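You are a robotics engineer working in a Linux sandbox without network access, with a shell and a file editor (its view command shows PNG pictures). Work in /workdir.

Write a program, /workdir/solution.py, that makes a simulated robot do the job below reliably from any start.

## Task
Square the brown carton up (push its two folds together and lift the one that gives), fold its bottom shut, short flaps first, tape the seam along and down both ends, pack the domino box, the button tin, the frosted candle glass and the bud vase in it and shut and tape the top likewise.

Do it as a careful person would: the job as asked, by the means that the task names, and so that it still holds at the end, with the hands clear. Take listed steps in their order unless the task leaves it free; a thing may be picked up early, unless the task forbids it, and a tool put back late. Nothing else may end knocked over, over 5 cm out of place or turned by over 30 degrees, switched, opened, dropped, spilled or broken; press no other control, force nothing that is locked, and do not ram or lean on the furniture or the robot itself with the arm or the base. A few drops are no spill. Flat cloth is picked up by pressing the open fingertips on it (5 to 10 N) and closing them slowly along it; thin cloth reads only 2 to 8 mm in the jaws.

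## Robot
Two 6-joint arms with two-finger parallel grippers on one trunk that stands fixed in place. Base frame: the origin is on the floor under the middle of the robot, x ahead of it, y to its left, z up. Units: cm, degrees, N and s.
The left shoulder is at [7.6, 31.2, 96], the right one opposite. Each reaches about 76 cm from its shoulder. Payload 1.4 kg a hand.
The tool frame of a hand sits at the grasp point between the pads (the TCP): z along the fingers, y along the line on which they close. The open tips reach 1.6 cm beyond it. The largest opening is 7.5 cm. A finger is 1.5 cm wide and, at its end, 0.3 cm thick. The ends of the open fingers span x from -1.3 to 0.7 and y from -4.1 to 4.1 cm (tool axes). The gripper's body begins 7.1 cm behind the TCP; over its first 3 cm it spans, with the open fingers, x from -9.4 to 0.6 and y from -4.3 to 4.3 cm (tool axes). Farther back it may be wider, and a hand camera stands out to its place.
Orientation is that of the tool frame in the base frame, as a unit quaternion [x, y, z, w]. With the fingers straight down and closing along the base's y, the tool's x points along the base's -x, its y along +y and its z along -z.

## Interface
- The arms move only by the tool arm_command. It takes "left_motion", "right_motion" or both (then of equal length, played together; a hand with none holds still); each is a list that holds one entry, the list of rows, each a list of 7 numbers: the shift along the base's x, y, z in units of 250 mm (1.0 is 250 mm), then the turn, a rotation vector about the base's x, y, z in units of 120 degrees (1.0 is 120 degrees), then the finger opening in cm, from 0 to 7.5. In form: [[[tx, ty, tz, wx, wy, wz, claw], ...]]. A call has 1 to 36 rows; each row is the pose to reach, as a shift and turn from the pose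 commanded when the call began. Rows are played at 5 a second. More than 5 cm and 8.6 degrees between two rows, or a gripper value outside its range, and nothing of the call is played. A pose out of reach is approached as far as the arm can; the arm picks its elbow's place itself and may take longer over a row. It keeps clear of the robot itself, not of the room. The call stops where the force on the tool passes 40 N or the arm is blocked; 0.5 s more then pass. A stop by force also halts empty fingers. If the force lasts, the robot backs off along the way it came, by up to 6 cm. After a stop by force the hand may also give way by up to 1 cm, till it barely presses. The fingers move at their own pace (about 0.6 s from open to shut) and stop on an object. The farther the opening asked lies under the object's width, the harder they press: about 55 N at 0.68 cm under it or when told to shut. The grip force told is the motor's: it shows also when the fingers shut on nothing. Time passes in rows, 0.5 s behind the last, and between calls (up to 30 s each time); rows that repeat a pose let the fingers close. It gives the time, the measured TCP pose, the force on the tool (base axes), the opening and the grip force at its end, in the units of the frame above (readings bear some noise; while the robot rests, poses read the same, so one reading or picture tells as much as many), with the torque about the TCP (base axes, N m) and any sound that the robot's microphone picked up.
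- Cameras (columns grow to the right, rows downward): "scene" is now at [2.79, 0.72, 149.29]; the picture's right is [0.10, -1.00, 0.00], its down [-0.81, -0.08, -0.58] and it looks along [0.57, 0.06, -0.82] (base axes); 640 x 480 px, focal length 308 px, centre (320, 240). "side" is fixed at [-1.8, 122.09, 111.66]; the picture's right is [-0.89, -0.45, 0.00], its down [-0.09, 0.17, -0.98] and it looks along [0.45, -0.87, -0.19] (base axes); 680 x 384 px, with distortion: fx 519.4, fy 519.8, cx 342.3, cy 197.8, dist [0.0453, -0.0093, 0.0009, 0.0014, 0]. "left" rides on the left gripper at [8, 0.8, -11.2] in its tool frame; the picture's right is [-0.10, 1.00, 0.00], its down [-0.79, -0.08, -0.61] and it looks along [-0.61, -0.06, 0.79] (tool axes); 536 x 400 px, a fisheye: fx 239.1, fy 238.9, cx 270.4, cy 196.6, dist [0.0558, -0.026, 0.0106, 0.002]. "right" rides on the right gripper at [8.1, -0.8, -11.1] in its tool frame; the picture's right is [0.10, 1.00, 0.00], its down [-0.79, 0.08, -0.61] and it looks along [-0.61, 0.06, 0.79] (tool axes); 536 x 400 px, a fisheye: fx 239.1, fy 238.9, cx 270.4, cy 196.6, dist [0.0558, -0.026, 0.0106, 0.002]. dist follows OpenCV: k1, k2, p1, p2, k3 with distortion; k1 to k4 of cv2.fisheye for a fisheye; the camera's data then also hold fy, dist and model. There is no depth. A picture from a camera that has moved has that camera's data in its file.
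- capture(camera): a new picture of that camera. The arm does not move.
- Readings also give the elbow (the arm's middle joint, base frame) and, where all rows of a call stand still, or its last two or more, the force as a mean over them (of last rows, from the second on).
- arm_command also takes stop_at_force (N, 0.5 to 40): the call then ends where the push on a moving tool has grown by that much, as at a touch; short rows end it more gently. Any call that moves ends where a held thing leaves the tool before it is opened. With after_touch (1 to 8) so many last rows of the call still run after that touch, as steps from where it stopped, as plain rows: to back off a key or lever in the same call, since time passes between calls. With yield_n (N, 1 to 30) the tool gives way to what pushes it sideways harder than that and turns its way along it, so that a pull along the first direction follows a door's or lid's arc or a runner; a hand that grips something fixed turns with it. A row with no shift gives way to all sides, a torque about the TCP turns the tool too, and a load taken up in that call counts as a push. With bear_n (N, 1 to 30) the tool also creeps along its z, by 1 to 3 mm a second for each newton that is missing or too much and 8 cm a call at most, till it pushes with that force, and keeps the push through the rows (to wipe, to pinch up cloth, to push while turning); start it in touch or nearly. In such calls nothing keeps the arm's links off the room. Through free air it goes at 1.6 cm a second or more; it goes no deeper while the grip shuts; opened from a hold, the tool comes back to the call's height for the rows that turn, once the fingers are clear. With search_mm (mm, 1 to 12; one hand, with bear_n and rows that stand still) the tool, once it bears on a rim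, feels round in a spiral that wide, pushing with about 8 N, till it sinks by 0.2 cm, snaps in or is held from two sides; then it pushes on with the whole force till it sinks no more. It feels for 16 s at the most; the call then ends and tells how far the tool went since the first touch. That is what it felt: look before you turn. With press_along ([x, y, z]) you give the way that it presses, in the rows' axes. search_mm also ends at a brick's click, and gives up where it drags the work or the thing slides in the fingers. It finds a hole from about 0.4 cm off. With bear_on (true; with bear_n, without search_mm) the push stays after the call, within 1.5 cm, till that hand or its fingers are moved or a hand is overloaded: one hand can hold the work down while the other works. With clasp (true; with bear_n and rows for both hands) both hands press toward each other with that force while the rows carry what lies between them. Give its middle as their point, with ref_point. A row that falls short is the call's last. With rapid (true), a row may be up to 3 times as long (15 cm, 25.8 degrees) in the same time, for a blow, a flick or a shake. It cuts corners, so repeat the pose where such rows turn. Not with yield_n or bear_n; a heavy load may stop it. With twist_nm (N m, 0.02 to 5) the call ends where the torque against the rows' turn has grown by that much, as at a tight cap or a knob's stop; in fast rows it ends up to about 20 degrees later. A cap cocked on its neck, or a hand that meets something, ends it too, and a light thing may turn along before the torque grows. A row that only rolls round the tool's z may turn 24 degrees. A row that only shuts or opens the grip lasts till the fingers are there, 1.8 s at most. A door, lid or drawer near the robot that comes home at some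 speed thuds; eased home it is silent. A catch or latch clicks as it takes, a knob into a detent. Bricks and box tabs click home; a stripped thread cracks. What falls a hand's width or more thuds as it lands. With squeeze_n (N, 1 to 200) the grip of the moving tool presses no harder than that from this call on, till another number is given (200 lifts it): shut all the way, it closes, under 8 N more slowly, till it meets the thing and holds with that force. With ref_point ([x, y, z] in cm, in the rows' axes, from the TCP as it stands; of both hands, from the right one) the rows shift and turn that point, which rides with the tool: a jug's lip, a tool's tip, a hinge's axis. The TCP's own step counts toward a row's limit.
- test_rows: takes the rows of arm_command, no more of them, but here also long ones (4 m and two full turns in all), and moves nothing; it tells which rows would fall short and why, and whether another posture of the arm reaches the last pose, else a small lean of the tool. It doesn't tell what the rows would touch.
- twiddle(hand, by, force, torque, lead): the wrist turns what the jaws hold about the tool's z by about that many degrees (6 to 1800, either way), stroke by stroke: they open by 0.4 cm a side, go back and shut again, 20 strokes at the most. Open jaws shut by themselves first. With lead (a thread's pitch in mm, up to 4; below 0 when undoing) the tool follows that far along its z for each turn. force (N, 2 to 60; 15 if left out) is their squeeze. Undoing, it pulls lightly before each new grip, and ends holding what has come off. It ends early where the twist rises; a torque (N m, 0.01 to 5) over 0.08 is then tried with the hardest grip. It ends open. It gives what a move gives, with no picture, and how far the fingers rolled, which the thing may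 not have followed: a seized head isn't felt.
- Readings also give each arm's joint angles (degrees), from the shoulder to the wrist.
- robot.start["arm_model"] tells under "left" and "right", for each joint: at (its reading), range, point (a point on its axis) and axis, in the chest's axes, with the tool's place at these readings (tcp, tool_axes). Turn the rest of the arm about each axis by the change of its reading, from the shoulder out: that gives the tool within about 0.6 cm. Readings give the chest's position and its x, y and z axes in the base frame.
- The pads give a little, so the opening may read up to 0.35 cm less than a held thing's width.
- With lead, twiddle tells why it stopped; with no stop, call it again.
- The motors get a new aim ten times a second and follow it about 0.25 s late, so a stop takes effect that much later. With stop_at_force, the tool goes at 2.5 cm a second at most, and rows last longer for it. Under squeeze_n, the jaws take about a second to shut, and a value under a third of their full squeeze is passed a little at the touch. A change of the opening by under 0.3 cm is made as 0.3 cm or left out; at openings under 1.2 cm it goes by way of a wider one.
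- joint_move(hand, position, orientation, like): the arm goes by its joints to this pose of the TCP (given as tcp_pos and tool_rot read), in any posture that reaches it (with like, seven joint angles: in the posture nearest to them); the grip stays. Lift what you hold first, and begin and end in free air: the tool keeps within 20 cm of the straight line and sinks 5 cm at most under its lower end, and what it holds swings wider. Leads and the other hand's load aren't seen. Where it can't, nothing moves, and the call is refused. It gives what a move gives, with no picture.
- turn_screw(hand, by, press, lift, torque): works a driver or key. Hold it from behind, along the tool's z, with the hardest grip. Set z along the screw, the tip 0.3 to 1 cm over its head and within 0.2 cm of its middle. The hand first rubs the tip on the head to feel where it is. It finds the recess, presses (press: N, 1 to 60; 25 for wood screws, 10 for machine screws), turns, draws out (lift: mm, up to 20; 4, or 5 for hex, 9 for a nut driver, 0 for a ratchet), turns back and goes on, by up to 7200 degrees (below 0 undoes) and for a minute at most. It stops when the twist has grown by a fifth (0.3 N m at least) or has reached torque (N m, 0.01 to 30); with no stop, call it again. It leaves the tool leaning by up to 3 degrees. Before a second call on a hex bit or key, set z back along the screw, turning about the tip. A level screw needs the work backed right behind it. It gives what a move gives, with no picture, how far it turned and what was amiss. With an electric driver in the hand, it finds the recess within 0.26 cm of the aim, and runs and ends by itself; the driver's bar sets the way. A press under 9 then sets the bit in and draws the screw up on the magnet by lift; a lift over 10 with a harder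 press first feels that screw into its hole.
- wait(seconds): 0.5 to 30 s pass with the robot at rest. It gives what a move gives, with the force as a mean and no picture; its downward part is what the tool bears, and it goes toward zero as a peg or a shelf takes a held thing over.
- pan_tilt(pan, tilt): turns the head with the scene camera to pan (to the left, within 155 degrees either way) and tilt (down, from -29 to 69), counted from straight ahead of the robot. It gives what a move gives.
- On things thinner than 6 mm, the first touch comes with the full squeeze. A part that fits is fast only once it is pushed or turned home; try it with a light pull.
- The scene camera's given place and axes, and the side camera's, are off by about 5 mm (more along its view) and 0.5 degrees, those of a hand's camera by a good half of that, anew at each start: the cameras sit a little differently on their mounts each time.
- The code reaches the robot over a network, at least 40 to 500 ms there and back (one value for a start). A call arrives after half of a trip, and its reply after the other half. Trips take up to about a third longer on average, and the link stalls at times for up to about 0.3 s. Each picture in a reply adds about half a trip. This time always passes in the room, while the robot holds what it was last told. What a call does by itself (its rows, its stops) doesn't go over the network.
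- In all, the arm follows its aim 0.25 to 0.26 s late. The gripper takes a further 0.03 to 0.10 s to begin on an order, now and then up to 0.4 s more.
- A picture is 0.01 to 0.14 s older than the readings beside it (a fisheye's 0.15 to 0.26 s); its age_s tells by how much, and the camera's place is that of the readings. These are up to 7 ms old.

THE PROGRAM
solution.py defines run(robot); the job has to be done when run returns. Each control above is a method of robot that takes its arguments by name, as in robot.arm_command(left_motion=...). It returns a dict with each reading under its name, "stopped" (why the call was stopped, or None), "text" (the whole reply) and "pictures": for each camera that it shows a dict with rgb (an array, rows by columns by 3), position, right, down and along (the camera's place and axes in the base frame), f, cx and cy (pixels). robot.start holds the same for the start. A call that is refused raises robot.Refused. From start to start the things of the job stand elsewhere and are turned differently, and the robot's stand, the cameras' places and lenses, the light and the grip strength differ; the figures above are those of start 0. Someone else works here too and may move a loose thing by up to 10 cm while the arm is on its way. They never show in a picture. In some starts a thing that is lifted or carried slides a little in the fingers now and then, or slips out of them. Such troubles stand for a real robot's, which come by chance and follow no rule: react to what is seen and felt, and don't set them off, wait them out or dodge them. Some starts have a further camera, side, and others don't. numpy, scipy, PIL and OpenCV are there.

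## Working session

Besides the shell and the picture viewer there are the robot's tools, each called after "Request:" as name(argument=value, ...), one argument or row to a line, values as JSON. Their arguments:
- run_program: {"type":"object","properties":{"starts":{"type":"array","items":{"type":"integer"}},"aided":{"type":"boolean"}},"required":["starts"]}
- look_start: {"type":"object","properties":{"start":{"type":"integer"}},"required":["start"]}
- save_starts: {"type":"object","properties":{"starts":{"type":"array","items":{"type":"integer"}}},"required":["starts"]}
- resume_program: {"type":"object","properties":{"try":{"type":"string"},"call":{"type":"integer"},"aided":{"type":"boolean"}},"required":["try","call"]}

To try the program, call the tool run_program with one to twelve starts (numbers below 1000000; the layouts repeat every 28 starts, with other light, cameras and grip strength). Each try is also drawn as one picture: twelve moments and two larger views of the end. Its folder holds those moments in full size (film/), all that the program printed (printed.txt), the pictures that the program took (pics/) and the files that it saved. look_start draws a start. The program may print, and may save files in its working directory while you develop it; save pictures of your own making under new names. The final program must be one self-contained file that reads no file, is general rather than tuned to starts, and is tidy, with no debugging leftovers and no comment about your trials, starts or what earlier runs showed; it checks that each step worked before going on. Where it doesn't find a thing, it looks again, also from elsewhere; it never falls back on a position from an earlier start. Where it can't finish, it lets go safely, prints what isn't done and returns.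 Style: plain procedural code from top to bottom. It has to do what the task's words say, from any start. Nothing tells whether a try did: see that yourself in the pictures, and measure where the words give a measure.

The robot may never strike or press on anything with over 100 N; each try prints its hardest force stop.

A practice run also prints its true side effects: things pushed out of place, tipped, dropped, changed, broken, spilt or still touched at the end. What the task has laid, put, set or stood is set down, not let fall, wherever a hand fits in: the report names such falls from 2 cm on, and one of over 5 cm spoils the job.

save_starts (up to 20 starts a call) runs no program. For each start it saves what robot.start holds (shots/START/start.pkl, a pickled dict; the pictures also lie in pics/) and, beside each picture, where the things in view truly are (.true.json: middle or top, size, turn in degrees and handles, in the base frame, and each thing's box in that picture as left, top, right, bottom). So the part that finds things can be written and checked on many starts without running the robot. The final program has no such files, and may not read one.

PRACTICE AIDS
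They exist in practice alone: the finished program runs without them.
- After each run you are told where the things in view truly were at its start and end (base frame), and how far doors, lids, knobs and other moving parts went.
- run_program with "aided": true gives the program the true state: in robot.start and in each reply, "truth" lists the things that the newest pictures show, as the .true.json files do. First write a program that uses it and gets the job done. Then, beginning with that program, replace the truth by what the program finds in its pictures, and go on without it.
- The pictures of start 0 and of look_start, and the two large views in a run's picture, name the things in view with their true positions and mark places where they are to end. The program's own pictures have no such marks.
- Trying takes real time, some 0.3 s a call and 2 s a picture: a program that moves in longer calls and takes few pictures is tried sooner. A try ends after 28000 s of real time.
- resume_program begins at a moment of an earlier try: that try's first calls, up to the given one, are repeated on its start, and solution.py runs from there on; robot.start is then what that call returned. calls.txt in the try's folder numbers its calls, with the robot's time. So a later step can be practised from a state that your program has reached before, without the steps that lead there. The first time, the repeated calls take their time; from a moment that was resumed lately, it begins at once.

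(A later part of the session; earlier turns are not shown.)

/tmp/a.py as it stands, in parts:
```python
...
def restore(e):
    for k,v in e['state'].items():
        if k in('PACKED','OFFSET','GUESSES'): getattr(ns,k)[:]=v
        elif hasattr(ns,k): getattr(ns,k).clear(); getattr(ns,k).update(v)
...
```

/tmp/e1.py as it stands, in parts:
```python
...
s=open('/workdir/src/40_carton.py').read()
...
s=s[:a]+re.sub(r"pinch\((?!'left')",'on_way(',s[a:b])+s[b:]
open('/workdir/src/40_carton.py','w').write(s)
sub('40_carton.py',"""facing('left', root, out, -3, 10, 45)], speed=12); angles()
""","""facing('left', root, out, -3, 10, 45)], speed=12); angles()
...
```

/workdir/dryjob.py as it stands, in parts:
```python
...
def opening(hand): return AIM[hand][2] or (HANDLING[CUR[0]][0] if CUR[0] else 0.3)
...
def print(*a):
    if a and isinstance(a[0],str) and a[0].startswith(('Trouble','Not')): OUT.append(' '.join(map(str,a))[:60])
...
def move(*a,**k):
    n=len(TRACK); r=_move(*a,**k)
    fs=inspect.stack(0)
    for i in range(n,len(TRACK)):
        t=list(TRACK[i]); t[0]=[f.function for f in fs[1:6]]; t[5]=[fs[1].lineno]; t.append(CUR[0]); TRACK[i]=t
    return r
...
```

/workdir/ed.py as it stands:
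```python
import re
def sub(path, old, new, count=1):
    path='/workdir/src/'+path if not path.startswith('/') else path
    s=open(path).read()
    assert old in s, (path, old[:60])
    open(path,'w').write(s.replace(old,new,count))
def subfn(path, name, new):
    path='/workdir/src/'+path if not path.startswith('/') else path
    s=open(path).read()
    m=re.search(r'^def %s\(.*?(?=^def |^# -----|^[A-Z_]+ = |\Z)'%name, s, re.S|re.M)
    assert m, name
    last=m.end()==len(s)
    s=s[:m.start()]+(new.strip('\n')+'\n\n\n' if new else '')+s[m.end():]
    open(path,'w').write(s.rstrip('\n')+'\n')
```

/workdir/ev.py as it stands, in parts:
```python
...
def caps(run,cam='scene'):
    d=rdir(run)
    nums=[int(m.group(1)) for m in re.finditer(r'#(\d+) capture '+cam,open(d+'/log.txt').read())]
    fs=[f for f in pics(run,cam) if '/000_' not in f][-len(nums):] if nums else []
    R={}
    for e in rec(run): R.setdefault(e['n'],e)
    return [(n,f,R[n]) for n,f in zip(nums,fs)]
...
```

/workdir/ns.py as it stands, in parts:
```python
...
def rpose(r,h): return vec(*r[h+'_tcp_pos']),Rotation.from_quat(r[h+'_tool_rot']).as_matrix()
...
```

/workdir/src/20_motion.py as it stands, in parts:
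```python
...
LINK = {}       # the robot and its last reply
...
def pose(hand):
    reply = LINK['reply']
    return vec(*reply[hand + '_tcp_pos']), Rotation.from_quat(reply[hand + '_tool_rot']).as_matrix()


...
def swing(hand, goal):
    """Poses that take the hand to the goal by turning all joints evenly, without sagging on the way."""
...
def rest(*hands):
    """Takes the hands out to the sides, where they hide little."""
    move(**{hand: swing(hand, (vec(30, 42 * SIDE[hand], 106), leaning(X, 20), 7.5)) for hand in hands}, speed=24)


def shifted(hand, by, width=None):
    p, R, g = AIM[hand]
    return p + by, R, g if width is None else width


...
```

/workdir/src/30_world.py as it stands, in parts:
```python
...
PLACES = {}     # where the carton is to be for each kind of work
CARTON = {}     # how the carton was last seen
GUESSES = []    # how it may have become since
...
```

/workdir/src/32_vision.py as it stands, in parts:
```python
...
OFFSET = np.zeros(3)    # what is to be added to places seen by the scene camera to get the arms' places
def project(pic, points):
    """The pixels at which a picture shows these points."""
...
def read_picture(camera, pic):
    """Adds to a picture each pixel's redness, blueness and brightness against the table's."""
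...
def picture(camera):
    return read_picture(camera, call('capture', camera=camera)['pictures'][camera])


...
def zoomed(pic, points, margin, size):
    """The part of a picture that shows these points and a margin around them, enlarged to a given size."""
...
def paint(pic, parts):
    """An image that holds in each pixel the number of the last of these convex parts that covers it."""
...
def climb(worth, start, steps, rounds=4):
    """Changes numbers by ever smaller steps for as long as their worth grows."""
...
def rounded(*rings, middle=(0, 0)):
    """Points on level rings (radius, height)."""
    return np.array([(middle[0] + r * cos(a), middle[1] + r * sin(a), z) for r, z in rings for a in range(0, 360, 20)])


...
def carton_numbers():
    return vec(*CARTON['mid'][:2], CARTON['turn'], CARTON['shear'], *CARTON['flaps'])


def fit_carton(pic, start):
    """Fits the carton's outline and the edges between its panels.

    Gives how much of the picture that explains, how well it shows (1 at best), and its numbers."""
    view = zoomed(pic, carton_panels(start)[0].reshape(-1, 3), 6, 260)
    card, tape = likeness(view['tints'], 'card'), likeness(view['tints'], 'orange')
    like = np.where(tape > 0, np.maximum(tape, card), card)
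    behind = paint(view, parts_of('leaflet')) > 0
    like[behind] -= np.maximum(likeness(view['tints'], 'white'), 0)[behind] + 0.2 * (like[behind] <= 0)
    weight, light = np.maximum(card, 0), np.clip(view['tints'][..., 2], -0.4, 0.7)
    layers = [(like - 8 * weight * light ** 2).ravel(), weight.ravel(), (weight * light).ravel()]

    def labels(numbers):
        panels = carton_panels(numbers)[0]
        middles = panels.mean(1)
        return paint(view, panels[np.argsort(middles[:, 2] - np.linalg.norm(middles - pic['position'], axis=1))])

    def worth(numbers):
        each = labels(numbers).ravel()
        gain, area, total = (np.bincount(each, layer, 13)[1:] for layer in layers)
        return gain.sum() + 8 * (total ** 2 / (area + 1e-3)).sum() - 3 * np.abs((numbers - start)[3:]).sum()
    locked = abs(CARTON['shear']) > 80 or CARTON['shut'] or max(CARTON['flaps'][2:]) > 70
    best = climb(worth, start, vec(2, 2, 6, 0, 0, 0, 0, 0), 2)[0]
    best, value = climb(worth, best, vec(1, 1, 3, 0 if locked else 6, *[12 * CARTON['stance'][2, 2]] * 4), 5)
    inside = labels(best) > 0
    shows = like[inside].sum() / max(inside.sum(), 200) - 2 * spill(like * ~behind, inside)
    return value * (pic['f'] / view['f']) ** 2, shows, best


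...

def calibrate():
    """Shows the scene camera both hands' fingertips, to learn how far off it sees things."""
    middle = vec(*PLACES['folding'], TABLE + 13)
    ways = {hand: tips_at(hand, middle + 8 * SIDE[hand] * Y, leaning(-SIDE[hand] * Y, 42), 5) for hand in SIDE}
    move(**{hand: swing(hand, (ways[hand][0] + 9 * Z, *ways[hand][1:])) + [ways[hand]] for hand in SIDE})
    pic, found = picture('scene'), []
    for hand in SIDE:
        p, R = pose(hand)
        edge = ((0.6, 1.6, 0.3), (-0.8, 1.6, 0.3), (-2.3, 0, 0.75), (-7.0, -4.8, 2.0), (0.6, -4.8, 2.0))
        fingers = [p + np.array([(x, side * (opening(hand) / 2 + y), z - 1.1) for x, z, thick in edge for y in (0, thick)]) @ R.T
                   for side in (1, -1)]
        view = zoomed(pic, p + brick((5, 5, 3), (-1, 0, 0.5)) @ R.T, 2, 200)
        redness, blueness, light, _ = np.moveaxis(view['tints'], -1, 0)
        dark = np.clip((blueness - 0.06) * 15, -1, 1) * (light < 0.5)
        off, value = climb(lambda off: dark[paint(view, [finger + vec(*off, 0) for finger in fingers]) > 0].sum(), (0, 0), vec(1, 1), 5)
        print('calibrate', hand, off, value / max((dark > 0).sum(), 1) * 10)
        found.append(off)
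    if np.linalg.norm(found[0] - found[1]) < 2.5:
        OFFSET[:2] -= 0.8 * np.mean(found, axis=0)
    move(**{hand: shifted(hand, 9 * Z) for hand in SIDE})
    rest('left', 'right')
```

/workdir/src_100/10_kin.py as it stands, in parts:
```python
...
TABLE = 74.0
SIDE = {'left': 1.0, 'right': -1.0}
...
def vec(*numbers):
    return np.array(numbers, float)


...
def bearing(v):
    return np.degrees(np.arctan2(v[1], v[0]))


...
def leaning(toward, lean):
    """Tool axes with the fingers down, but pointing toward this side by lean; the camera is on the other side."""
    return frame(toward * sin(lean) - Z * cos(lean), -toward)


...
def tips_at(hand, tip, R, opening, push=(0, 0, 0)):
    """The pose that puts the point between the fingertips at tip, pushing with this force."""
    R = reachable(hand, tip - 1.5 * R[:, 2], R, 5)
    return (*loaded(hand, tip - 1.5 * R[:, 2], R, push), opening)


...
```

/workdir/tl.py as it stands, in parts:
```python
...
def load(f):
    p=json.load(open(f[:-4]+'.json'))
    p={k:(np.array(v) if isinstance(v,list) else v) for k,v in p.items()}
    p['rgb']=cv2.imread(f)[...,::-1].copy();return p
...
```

```bash
cd /workdir && cat > t.py <<'EOF'
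from ed import *
f='32_vision.py'
sub(f,"- 3 * np.abs((numbers - start)[3:]).sum()","- 5 * np.abs((numbers - start)[3:]).sum() - 50 * np.maximum(numbers[4:] - 98, 0).sum()")
sub(f,"        return gain.sum() + 8 * (total ** 2 / (area + 1e-3)).sum() - 5 * np.abs((numbers - start)[3:]).sum() - 50 * np.maximum(numbers[4:] - 98, 0).sum()",
"        unlikely = 5 * np.abs((numbers - start)[3:]).sum() + 50 * np.maximum(numbers[4:] - 98, 0).sum()\n        return gain.sum() + 6 * (total ** 2 / (area + 1e-3)).sum() - unlikely")
sub(f,"like - 8 * weight","like - 6 * weight")
sub(f,"np.clip(view['tints'][..., 2], -0.4, 0.7)","np.clip(view['tints'][..., 2], -0.3, 0.7)")
sub(f,"shows = like[inside].sum() / max(inside.sum(), 200) - 2 * spill","shows = like[inside].sum() / max(np.abs(like[inside]).sum(), 0.7 * inside.sum(), 200) - 2 * spill")
subfn(f,'calibrate','''
def finger_astray(pic, hand):
    """How far the scene camera sees the tip of a hand's nearer finger from where the arm's readings put it."""
    p, R = pose(hand)
    side, half = -np.sign(R[0, 1]), opening(hand) / 2
    edge = ((0.6, 1.6, 0.3), (-0.8, 1.6, 0.3), (-2.3, 0, 0.75), (-7.0, -4.8, 2.0), (0.6, -4.8, 2.0))
    finger = p + np.array([(x, side * (half + y), z) for x, z, thick in edge for y in (0, thick)]) @ R.T
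    window = p + R @ vec(0, side * half, 1.6) + rounded((2.2, 0))
    view = zoomed(pic, window, 3, 200)
    dark = np.clip((view['tints'][..., 1] - 0.03) * 15, -1, 1) * (view['tints'][..., 2] < 0.5)

    def worth(off):
        near, inside = (paint(view, [part + vec(*off, 0)]) > 0 for part in (window, finger))
        return dark[near & inside].mean() - np.maximum(dark, 0)[near & ~inside].mean()
    return max((climb(worth, start, vec(0.5, 0.5)) for start in itertools.product((-1.2, 0, 1.2), (-1, 0, 1))), key=lambda found: found[1])


def calibrate():
    """Shows the scene camera both hands' fingertips, to learn how far off it sees things."""
    middle = vec(*PLACES['folding'], TABLE + 13)
    ways = {hand: tips_at(hand, middle + 8 * SIDE[hand] * Y, leaning(-SIDE[hand] * Y, 42), 5) for hand in SIDE}
    move(**{hand: swing(hand, (ways[hand][0] + 9 * Z, *ways[hand][1:])) + [ways[hand]] for hand in SIDE})
    pic = picture('scene')
    found = [off for off, shows in (finger_astray(pic, hand) for hand in SIDE) if shows > 0.5]
    print('calibrate', *[finger_astray(pic, hand) for hand in SIDE])
    OFFSET[:2] -= np.sum(found, axis=0) / (len(found) + 0.3)
    move(**{hand: shifted(hand, 9 * Z) for hand in SIDE})
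    rest('left', 'right')
''')
EOF
./py t.py; cat > t.py <<'EOF'
from fitset import *
import glob
ims=[]
for d in sorted(glob.glob('runs/09[7-9]*')+glob.glob('runs/10*')):
    run=os.path.basename(d); L=open(d+'/log.txt').read()
    m=re.search(r'#(\d+) capture scene\ncalibrate',L)
    if not m: continue
    n,f,e=[c for c in caps(run) if c[0]==int(m.group(1))][0]; restore(e); OFFSET[:]=0; LINK['reply']=e['r']
    raw=load(f); pic=read_picture('scene',raw)
    rawerr=re.search(r'vase (\[.*?\]).*gun (\[.*?\])',L)
    F=[finger_astray(pic,h) for h in SIDE]
    print(run,'new',*['%s %.2f'%(o.round(1),s) for o,s in F],'raw err',*(rawerr.groups() if rawerr else []))
    if run[:3] in('102',) or run=='101_start3':
      for hand,(off,_) in zip(SIDE,F):
        p,R=rpose(e['r'],hand); g=e['r'][hand+'_gripper_width']; side=-np.sign(R[0,1])
        edge = ((0.6, 1.6, 0.3), (-0.8, 1.6, 0.3), (-2.3, 0, 0.75), (-7.0, -4.8, 2.0), (0.6, -4.8, 2.0))
        Fg = p +vec(*off,0)+ np.array([(x, side * (g / 2 + y), z) for x, z, thick in edge for y in (0, thick)]) @ R.T
        c=project(pic,p[None])[0]+(0,8); h=26; k=220/2/h
        a=cv2.warpAffine(gam(bgr(raw['rgb']),0.6),np.column_stack([np.eye(2),h-c])*k,(220,220),flags=cv2.INTER_CUBIC)
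        cv2.polylines(a,[cv2.convexHull(((project(pic,Fg)-c+h)*k).astype(np.int32))],True,(0,255,255),1)
        ims.append(a)
cv2.imwrite('v/a.png',np.hstack(ims))
for n,f,e in caps('102_start30'):
    if n in (230,297,546):
        restore(e); CARTON.update(GUESSES[-1]); pic=read_picture('scene',load(f)); s=carton_numbers(); s[4:]=90
        w,sh,b=fit_carton(pic,s); T=e['truth']; m=(vec(*T['brown carton']['centre'])+T['brown carton back wall']['centre'])/2
        print(n,'before',s[:3],'fit',b,'%.2f'%sh,'true',m[:2],bearing(vec(*T['brown carton back wall']['centre'])-m)%180)
EOF
./py t.py
```

```text
097_start0 new [1.1 0.9] 0.93 [ 0.3 -1.5] 0.93 raw err [-0.1, 0.2] [-0.2, 0.8]
097_start3 new [1.2 1.3] 0.86 [ 0.6 -0.9] 0.91 raw err [-0.0, 0.1] [-0.1, 0.2]
097_start30 new [2.2 0.2] 0.87 [ 2.1 -2.9] 0.79 raw err [1.6, -1.0] [1.3, -0.7]
097_start5 new [0.7 1.1] 0.81 [ 0.8 -3.2] 0.86 raw err [-0.4, -0.9] [-0.5, -0.9]
098_start3 new [1.  1.2] 0.92 [ 0.6 -1. ] 0.85 raw err [0.0, 0.1] [-0.1, 0.1]
098_start30 new [2.3 0.1] 0.93 [ 2.1 -2.2] 0.84 raw err [1.8, -1.1] [1.3, -0.7]
098_start5 new [1.  0.8] 0.83 [ 0.8 -3.2] 0.83 raw err [-0.4, -0.9] [-0.5, -0.9]
098_start58 new [0.8 0.9] 0.94 [ 0.5 -1.6] 0.91 raw err [-0.4, -0.1] [-0.4, -0.0]
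099_start30 new [2.4 0.2] 0.77 [ 2.  -2.3] 0.80 raw err [1.8, -1.1] [1.3, -0.7]
099_start58 new [0.9 0.9] 0.92 [ 0.4 -1.6] 0.90 raw err [-0.4, -0.1] [-0.4, -0.0]
099_start86 new [2.1 0.5] 0.85 [ 1.1 -1.9] 0.78 raw err [0.3, -0.5] [0.0, 0.0]
100_start3 new [1.  1.2] 0.89 [ 0.6 -0.9] 0.89 raw err [-0.0, 0.1] [-0.1, 0.2]
100_start30 new [2.3 0.2] 0.87 [ 2.  -2.1] 0.92 raw err [1.8, -1.1] [1.3, -0.7]
100_start5 new [1.2 0.9] 0.84 [ 0.9 -2.9] 0.76 raw err [-0.4, -0.9] [-0.5, -0.9]
100_start58 new [1.  1.1] 0.90 [ 0.6 -1.6] 0.86 raw err [-0.4, -0.1] [-0.4, -0.0]
101_start3 new [1.2 1.2] 0.91 [ 0.6 -0.8] 0.89 raw err [0.0, 0.1] [-0.1, 0.1]
101_start30 new [2.4 0.2] 0.88 [ 1.9 -2.2] 0.86 raw err [1.6, -1.0] [1.3, -0.7]
101_start5 new [1.2 0.9] 0.84 [ 0.9 -2.9] 0.76 raw err [-0.4, -0.9] [-0.5, -0.9]
102_start30 new [2.5 0.2] 0.83 [ 2.  -2.1] 0.93 raw err [1.6, -1.0] [1.3, -0.7]
102_start5 new [0.9 0.8] 0.84 [ 3.6 -1.1] 0.83 raw err [-0.4, -0.9] [-0.5, -0.8]
230 before [46.31  0.5  76.56] fit [46.31  0.5  75.81 -2.   91.5  90.   91.5  90.  ] 0.89 true [45.75  0.35] 76.05427111635278
297 before [46.25  0.62 76.75] fit [46.56  0.38 76.   -2.   90.   90.   90.   90.  ] 0.85 true [46.    0.15] 75.69264287958973
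546 before [47.06  2.62 81.62] fit [46.06  5.12 72.62 -2.   91.5  73.5  90.   90.  ] 0.33 true [45.45  4.95] 73.69490437934346
```

View /workdir/v/a.png

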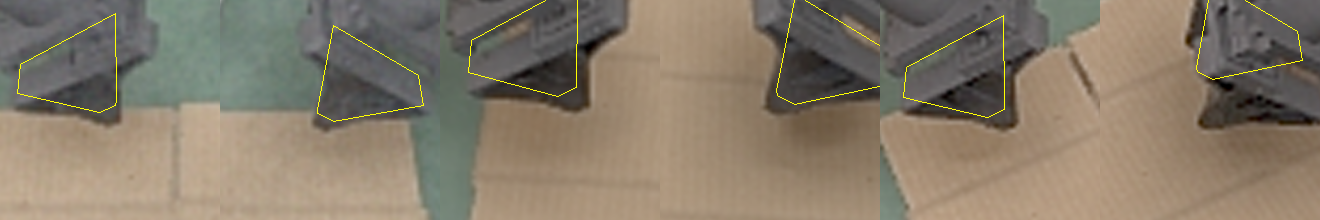

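```bash
cd /workdir && ls && wc -l src/*.py && cat src/10_kin.py src/20_motion.py
```

```text
build.py
dev
dry.py
dryjob.py
ed.py
ev.py
fitset.py
last.sh
lay.py
leaf.pkl
lg
mk.sh
mont.py
ns.py
pics
py
q.py
roll.py
runs
shots
solution.py
src
src_100
stages.py
start0
t.py
t1.py
t1b.py
t1c.py
t2.py
t3.py
tl.py
v
vw.py
zv.py
  175 src/10_kin.py
  128 src/20_motion.py
   40 src/30_world.py
  350 src/32_vision.py
   99 src/35_hands.py
  237 src/40_carton.py
   47 src/42_turn.py
  124 src/45_tape.py
  182 src/50_things.py
  247 src/60_job.py
 1629 total
"""Makes up a flat carton, tapes its bottom, packs four things in it, and shuts and tapes its top.

Lengths are in cm, angles in degrees, forces in N. A pose is (place, axes) or (place, axes, opening).
"""
import itertools

import cv2
import numpy as np
from scipy import ndimage, optimize
from scipy.spatial.transform import Rotation

X, Y, Z = np.eye(3)
TABLE = 74.0
SIDE = {'left': 1.0, 'right': -1.0}
OTHER = {'left': 'right', 'right': 'left'}
DOWN = np.diag([-1.0, 1.0, -1.0])


class Trouble(Exception):
    """A step did not work."""


# ---------------------------------------------------------------- geometry

def vec(*numbers):
    return np.array(numbers, float)


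def unit(v):
    return np.asarray(v, float) / np.linalg.norm(v)


def sin(angle):
    return np.sin(np.radians(angle))


def cos(angle):
    return np.cos(np.radians(angle))


def bearing(v):
    return np.degrees(np.arctan2(v[1], v[0]))


def wrap(angle, period=360):
    return (angle + period / 2) % period - period / 2


def turned(v):
    return cv2.Rodrigues(np.radians(v))[0]


def rot(axis, angle):
    return turned(unit(axis) * angle)


def rotvec(R):
    return Rotation.from_matrix(R).as_rotvec(degrees=True)


def frame(z, x):
    """Tool axes with the fingers along z and the camera side as near to x as may be."""
    z = unit(z)
    x = unit(x - z * np.dot(x, z))
    return np.column_stack([x, np.cross(z, x), z])


def leaning(toward, lean):
    """Tool axes with the fingers down, but pointing toward this side by lean; the camera is on the other side."""
    return frame(toward * sin(lean) - Z * cos(lean), -toward)


# ---------------------------------------------------------------- the arms

LOW = vec(-148, -88, 2, -88, 2, -118)
HIGH = vec(173, 118, 175, 88, 178, 118)
STIFFNESS = vec(80, 80, 80, 10, 10, 10)


def joints_for(hand, p, R):
    """The six joint angles of a pose, and the degrees left to the nearest joint's end (below 0: out of reach)."""
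    s = SIDE[hand]
    w = p - 16.63 * R[:, 2] - 4.4 * R[:, 0] - vec(6, 30 * s, 96)
    pan = bearing(w)
    A = rot(Z, -pan) @ R
    pitch = bearing((A[2, 2], A[0, 2])) % 360
    lean = np.degrees(np.arcsin(np.clip(A[1, 2], -1, 1)))
    out, up = np.hypot(w[0], w[1]) - 2 - 7.4 * sin(pitch), w[2] - 7.4 * cos(pitch)
    stretch = (out ** 2 + up ** 2 - 26.4 ** 2 - 25.224 ** 2) / (2 * 26.4 * 25.224)
    bend = np.degrees(np.arccos(np.clip(stretch, -1, 1)))
    shoulder = bearing((up, out)) - bearing((26.4 + 25.224 * cos(bend), 25.224 * sin(bend)))
    elbow = bend + 13.76
    roll = bearing(((rot(Y, pitch) @ rot(X, -lean)).T @ A)[:, 0])
    q = vec(-s * pan, shoulder, elbow, pitch - shoulder - elbow, 90 + s * lean, -s * roll)
    return q, min((q - LOW).min(), (HIGH - q).min(), bend - 10 if stretch < 1 else -10 - 100 * (stretch - 1))


def chain(hand, q):
    """The tool's place and axes at these joint angles, with a point on each joint's axis and that axis."""
    s = SIDE[hand]
    p, R = vec(6, 30 * s, 96), np.eye(3)
    links = (((0, 0, 0), -s * Z, 0), ((2, 0, 0), Y, 0), ((0, 0, 26.4), Y, 90), ((24.5, 0, 6), Y, 90),
             ((0, 0, -7.4), s * X, 90), ((0, 0, 0), s * Z, 0))
    points, axes = [], []
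    for (shift, axis, zero), angle in zip(links, q):
        p = p + R @ shift
        points.append(p)
        axes.append(R @ axis)
        R = R @ turned(axis * (angle - zero))
    return p + R @ vec(-4.4, 0, -16.63), R @ DOWN, np.array(points), np.array(axes)


def room(hand, p, R):
    return joints_for(hand, p, R)[1]


def reachable(hand, p, R, margin=3.0):
    """The tool's axes, turned as little as is needed for the arm to reach p."""
    for _ in range(30):
        if room(hand, p, R) >= margin:
            break
        R = max((rot(axis, d) @ R for axis in (X, Y, Z) for d in (-1.5, 1.5)), key=lambda Q: room(hand, p, Q))
    return R


def bending(hand, q, push, at):
    """How far the soft joints give when a point of the tool pushes with this force."""
    p, R, points, axes = chain(hand, q)
    return np.degrees(np.cross(axes, (p + R @ at - points) / 100) @ push / STIFFNESS)


def loaded(hand, p, R, push, at=(0, 0, 1.3)):
    """The pose to ask for so that the arm rests at p, R while a point of the tool pushes with this force."""
    q = joints_for(hand, p, R)[0]
    return chain(hand, q + bending(hand, q, push, at))[:2]


def tips_at(hand, tip, R, opening, push=(0, 0, 0)):
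    """The pose that puts the point between the fingertips at tip, pushing with this force."""
    R = reachable(hand, tip - 1.5 * R[:, 2], R, 5)
    return (*loaded(hand, tip - 1.5 * R[:, 2], R, push), opening)


def hand_balls(hand, p, R, opening):
    """Balls (x, y, z, radius) that fill the fingers, the hand, its camera and the wrist."""
    balls = []
    for z, back, half in ((1.3, -0.7, 0.2), (0.2, -1.8, 0.35), (-1.2, -3.0, 0.55), (-2.8, -4.4, 0.75),
                          (-4.4, -6.0, 0.95), (-6.0, -8.3, 1.15)):
        for x in np.linspace(0.6 - half, back, int(2 - back / 1.3)):
            balls += [(x, s * (opening / 2 + half), z, half) for s in (1, -1)]
    balls += [(x, y, -8.0, 0.95) for x in np.linspace(-8.6, -0.2, 6) for y in np.linspace(-3.5, 3.5, 5)]
    balls += [(-4.4, 0, z, 3.0) for z in (-11, -13, -15, -17.5)] + [(-8.2, 0, -9.6, 1.5)]
    balls += [(x, 0.6 * SIDE[hand], -11.8, 0.6) for x in (0, 1.5, 3, 4.5, 6)] + [(8.4, 0.8 * SIDE[hand], -11.8, 1.9)]
    balls = np.array(balls)
    balls[:, :3] = p + balls[:, :3] @ R.T
    return balls


def arm_balls(hand, p, R):
    """Balls that fill the wrist motor and the two long links."""
    _, _, points, axes = chain(hand, joints_for(hand, p, R)[0])
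    balls = [(*(points[4] + SIDE[hand] * d * axes[4]), 4.0) for d in (0.0, 4.0, 8.0)]
    for a, b in ((3, 2), (2, 1)):
        balls += [(*(points[a] + f * (points[b] - points[a])), 4.5) for f in np.linspace(0, 1, 7)]
    return np.array(balls)


def gap_to_block(balls, middle, axes, half):
    """The least distance from the balls to a block (below 0 inside it)."""
    d = np.abs((balls[:, :3] - middle) @ axes) - half
    return (np.linalg.norm(np.maximum(d, 0), axis=1) + np.minimum(d.max(1), 0) - balls[:, 3]).min()


def gap_to_trunk(balls):
    return (np.maximum(balls[:, 0] - 16.5, balls[:, 2] - 91.5) - balls[:, 3]).min()


# ---------------------------------------------------------------- moving

LINK = {}       # the robot and its last reply
AIM = {}        # for each hand: the pose that is wanted
SENT = {}       # the pose that was commanded for it
HEADING = {}    # the way that each joint last went, from -1 to 1
LOAD = {}       # the weight in the hand, and its place in the tool's axes
TAKEN = {}      # the pose at which the hand took that weight up
EMPTY = (0.0, np.zeros(3))


def begin(robot):
    LINK.update(robot=robot, reply=robot.start)
    for hand in SIDE:
        AIM[hand] = (*pose(hand), float(np.clip(opening(hand), 0, 7.5)))
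        SENT[hand] = pose(hand)
        HEADING[hand], LOAD[hand] = np.zeros(6), EMPTY


def call(name, **arguments):
    robot = LINK['robot']
    try:
        reply = getattr(robot, name)(**arguments)
    except robot.Refused as refusal:
        raise Trouble(f'the robot refused: {refusal}')
    if 'left_tcp_pos' in reply:
        LINK['reply'] = reply
    return reply


def pose(hand):
    reply = LINK['reply']
    return vec(*reply[hand + '_tcp_pos']), Rotation.from_quat(reply[hand + '_tool_rot']).as_matrix()


def opening(hand):
    return LINK['reply'][hand + '_gripper_width']


def between(a, b, f):
    return a[0] + f * (b[0] - a[0]), turned(f * rotvec(b[1] @ a[1].T)) @ a[1]


def rows_apart(a, b, shift, turn):
    return max(np.linalg.norm(b[0] - a[0]) / shift, np.linalg.norm(rotvec(b[1] @ a[1].T)) / turn)


def lead(hand, before, after):
    """The command that takes the hand to a pose: each joint is sent ahead by what friction and load keep it back."""
    q = joints_for(hand, *after[:2])[0]
    way = HEADING[hand] = np.clip(HEADING[hand] + (q - joints_for(hand, *before[:2])[0]) / 0.3, -1, 1)
    reach = np.linalg.norm(after[0][:2] - 10 * after[1][:2, 2] - vec(6, 30 * SIDE[hand]))
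    lag = vec(0.25, 0.026 * reach, 0.6 if way[2] > 0 else 0.95, 1.2, 0.75, 0.75)
    q = q + way * lag + bending(hand, q, LOAD[hand][0] * Z, LOAD[hand][1])
    return (*chain(hand, np.clip(q, LOW + 0.5, HIGH - 0.5))[:2], after[2])


def move(left=None, right=None, speed=20.0, turn=38.0, **how):
    """Takes one or both hands through their poses, in step with each other. Returns the robot's words."""
    ways = {hand: way if isinstance(way, list) else [way] for hand, way in (('left', left), ('right', right)) if way}
    track = {hand: [] for hand in ways}
    for k in range(max(map(len, ways.values()))):
        start = dict(AIM)
        goal = {hand: way[min(k, len(way) - 1)] for hand, way in ways.items()}
        count = int(max(rows_apart(start[hand], goal[hand], speed / 5, turn / 5) for hand in ways) + 0.999) or 1
        for f in np.arange(1, count + 1) / count:
            step = {}
            for hand in ways:
                p, R = between(start[hand], goal[hand], f)
                before, AIM[hand] = AIM[hand], (p, reachable(hand, p, R), goal[hand][2])
                step[hand] = (track[hand][-1] if track[hand] else SENT[hand], lead(hand, before, AIM[hand]))
            parts = int(max(rows_apart(*pair, 4.9, 8.5) for pair in step.values())) + 1
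            for hand, (a, b) in step.items():
                track[hand] += [(*between(a, b, part / parts), b[2]) for part in range(1, parts + 1)]
    words = ''
    for first in range(0, len(next(iter(track.values()))), 36):
        rows = {hand + '_motion': [[[*((p - SENT[hand][0]) / 25).tolist(), *(rotvec(R @ SENT[hand][1].T) / 120).tolist(),
                                     float(g)] for p, R, g in track[hand][first:first + 36]]] for hand in ways}
        reply = call('arm_command', **rows, **how)
        words += reply['text']
        short = [hand for hand in ways if reply['stopped'] or hand + ' hand out of reach' in reply['text']]
        for hand in ways:
            SENT[hand] = pose(hand) if hand in short else track[hand][first:first + 36][-1][:2]
        if short:
            for hand in ways:
                AIM[hand], HEADING[hand] = (*SENT[hand], AIM[hand][2]), np.zeros(6)
            raise Trouble(reply['stopped'] or 'a pose was out of reach')
    return words


def swing(hand, goal):
    """Poses that take the hand to the goal by turning all joints evenly, without sagging on the way."""
    start = AIM[hand]
    q0, q1 = (joints_for(hand, *end[:2])[0] for end in (start, goal))
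    count = int(np.abs(q1 - q0).max() / 12) + 1
    way = []
    for f in np.arange(1, count + 1) / count:
        p, R = chain(hand, q0 + f * (q1 - q0))[:2]
        way.append((vec(*p[:2], max(p[2], start[0][2] + f * (goal[0][2] - start[0][2]))), R, goal[2]))
    return way


def grip(hand, width, force=30):
    """Opens or shuts the fingers where they are, and tells how wide they stand."""
    move(**{hand: [(*AIM[hand][:2], width)] * 2}, squeeze_n=force)
    return opening(hand)


def rest(*hands):
    """Takes the hands out to the sides, where they hide little."""
    move(**{hand: swing(hand, (vec(30, 42 * SIDE[hand], 106), leaning(X, 20), 7.5)) for hand in hands}, speed=24)


def shifted(hand, by, width=None):
    p, R, g = AIM[hand]
    return p + by, R, g if width is None else width


def felt(hand, at=(0, 0, 1.3)):
    """The force with which a point of the tool pushes, from how far the joints stand off their aim."""
    p, R = pose(hand)
    q = joints_for(hand, p, R)[0]
    _, _, points, axes = chain(hand, q)
    torque = STIFFNESS * np.radians(joints_for(hand, *AIM[hand][:2])[0] - q)
    trust = vec(1, 1, 1, 4, 6, 6)
    return np.linalg.lstsq(np.cross(axes, (p + R @ at - points) / 100) * trust[:, None], torque * trust, rcond=None)[0]
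```

```bash
cd /workdir && cat src/30_world.py src/35_hands.py
```

```text
# ---------------------------------------------------------------- what stands on the table

SIZE = {
    'domino box': (11.0, 5.0, 3.4), 'button tin': (8.5, 5.2, 3.4), 'frosted candle glass': (5.4, 5.4, 6.4),
    'bud vase': (4.8, 4.8, 7.2), 'tape gun': (30.7, 12.5, 5.8), 'tall shaker': (7.6, 3.9, 9.5),
    'short shaker': (6.0, 3.9, 5.5), 'leaflet': (1.0, 42.0, 29.7),
}
WORLD = {}      # for each thing that has been found: its middle and its turn
EDGES = {}      # the table's near, right and left edge
PACKED = []     # the things that are in the carton
PLACES = {}     # where the carton is to be for each kind of work
CARTON = {}     # how the carton was last seen
GUESSES = []    # how it may have become since

# How the carton's axes (across, along, toward the end being worked on) lie in each of its stances.
LYING = np.column_stack([Z, Y, -X])
STANDING = np.eye(3)
ON_END = np.column_stack([-Y, Z, -X])
FLAT = 88.7     # the shear of the flat carton


def block_of(name):
    (middle, turn), size = WORLD[name], vec(*SIZE[name])
    axes = rot(Z, turn) @ rot(Y, 30 * (name == 'leaflet'))
    return vec(*middle[:2], TABLE) + axes[:, 2] * size[2] / 2, axes, size / 2


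def side_wall():
    """The room's wall that runs along the table's right edge, as a block."""
    return vec(50, EDGES['right'] - 14, 100), np.eye(3), vec(80, 10, 100)


def is_round(name):
    return SIZE[name][0] == SIZE[name][1]


def inside_table(p):
    return np.min([p[0] - EDGES['near'], p[1] - EDGES['right'], EDGES['left'] - p[1]], axis=0)


# ---------------------------------------------------------------- taking things and setting them down

# For each thing: the hands that can pack it; its grip for that (height, way beyond its middle, lean); its place in the carton.
THINGS = {
    'domino box': dict(hands=('left', 'right'), height=2.6, beyond=4.2, lean=24, place=(3.5, 0.4)),
    'button tin': dict(hands=('left', 'right'), height=2.6, beyond=3.2, lean=20, place=(-3.4, -0.3)),
    'bud vase': dict(hands=('right',), height=6.8, beyond=0.0, lean=48, place=(3.0, 9.1)),
    'frosted candle glass': dict(hands=('right',), height=4.6, beyond=0.0, lean=45, place=(-3.0, 7.6)),
}
# The width that the fingers read, their squeeze, the weight, and how far ahead of the thing's middle that bears.
HANDLING = {
    'domino box': (4.85, 30, 1.8, 0), 'button tin': (5.05, 30, 1.0, 0), 'bud vase': (2.55, 30, 1.0, 0),
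    'frosted candle glass': (5.25, 30, 1.0, 0), 'tape gun': (2.1, 200, 5.5, 3),
}
CARRY = 101.0
TRIED = {}      # where each thing lay when a hand last went for it


def hover(hand, p, R, width):
    """A pose at carrying height over p, drawn in toward the shoulder as far as the arm's reach asks."""
    p = vec(*p[:2], max(CARRY, p[2]))
    inward = unit(vec(6, 30 * SIDE[hand], p[2]) - p)
    for _ in range(20):
        if joints_for(hand, p, R)[0][2] > 40:
            break
        p = p + inward
    return p, reachable(hand, p, R), width


def rise(hand, width):
    """Lifts the hand straight up, and on to carrying height."""
    p, R, _ = AIM[hand]
    move(**{hand: (p + 3 * Z, R, width)}, speed=8)
    move(**{hand: [(p + 9 * Z, reachable(hand, p + 9 * Z, R), width), hover(hand, p + 9 * Z, R, width)]}, speed=15)


def seen_aside(hand, name):
    """How far the hand's camera sees a thing to the side of its place; None if it is not there."""
    pic = picture(hand)
    claim(pic, parts_of('leaflet'))
    shows, (middle, turn) = fit_thing(pic, name, WORLD[name], reach=5)
    across = unit(pose(hand)[1][:2, 1])
    off = middle - WORLD[name][0][:2]
    print('hand sees', name, shows * 10, off, turn - WORLD[name][1])
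    if shows > 0.25 and abs(off @ across) < 2 and np.linalg.norm(off) < 3.5 and abs(turn - WORLD[name][1]) < 15:
        return vec(*across, 0) * (off @ across)
    return None


def take(hand, name, p, R):
    """Takes hold of a thing. The hand's camera has to see it there, unless it has lain there since the last try."""
    (middle, turn), (width, squeeze, weight, ahead) = WORLD[name], HANDLING[name]
    before, TRIED[name] = TRIED.get(name, vec(0, 0)), middle[:2]
    over = vec(*p[:2], TABLE + SIZE[name][2] + 3)
    move(**{hand: swing(hand, hover(hand, p, R, 7.5)) + [(over + 2 * Z, R, 7.5), (over, R, 7.5)]})
    aside = seen_aside(hand, name)
    if aside is None and np.linalg.norm(before - middle[:2]) > 1:
        raise Trouble(f'the {name} is not where it was')
    aside = 0 * Z if aside is None else 0.6 * aside
    move(**{hand: [(over + aside - Z, R, 7.5), (p + aside, R, 7.5)]}, speed=6)
    grip(hand, 0, squeeze)
    print('width', name, opening(hand) * 10); tell(name)
    if abs(opening(hand) - width) > 0.7:
        raise Trouble(f'the {name} was missed')
    TAKEN[hand] = (p + aside, R)
    LOAD[hand] = (weight, R.T @ (vec(*middle[:2], p[2]) + ahead * rot(Z, turn) @ X - p))


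def release(hand, p, R):
    """Lowers the thing in the hand the last bit, and lets go when the table bears it."""
    move(**{hand: (p + 3 * Z, R, 0)}, speed=10, turn=30)
    move(**{hand: (p, R, 0)}, speed=4)
    LOAD[hand] = EMPTY
    move(**{hand: (p - 0.2 * Z, R, 0)})
    grip(hand, 7.5)
    rise(hand, 7.5)


def set_down(hand, p, R):
    move(**{hand: swing(hand, hover(hand, p, R, 0)) + [(p + 9 * Z, reachable(hand, p + 9 * Z, R), 0)]}, speed=15, turn=35)
    release(hand, p, R)


def withdraw():
    """After a mishap: backs both hands off, puts back what one of them still carries, and takes them out to the sides."""
    ways = {}
    for hand in SIDE:
        LOAD[hand] = LOAD[hand] if opening(hand) > 1.2 else EMPTY
        (p, R), empty = pose(hand), LOAD[hand] is EMPTY
        width, back = min(opening(hand) + 2.2, 7.5) * empty, p + 2 * Z - 2.5 * R[:, 2]
        top = hover(hand, vec(*back[:2], 104 if empty else min(p[2] + 14, 116)), R, width)
        ways[hand] = [(p, R, width)] * 4 + [(back, R, width), (vec(*back[:2], (back[2] + top[0][2]) / 2), R, width), top]
    move(**ways, speed=10)
    for hand in SIDE:
        if LOAD[hand] is not EMPTY:
            set_down(hand, *TAKEN[hand])
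    rest('left', 'right')
```

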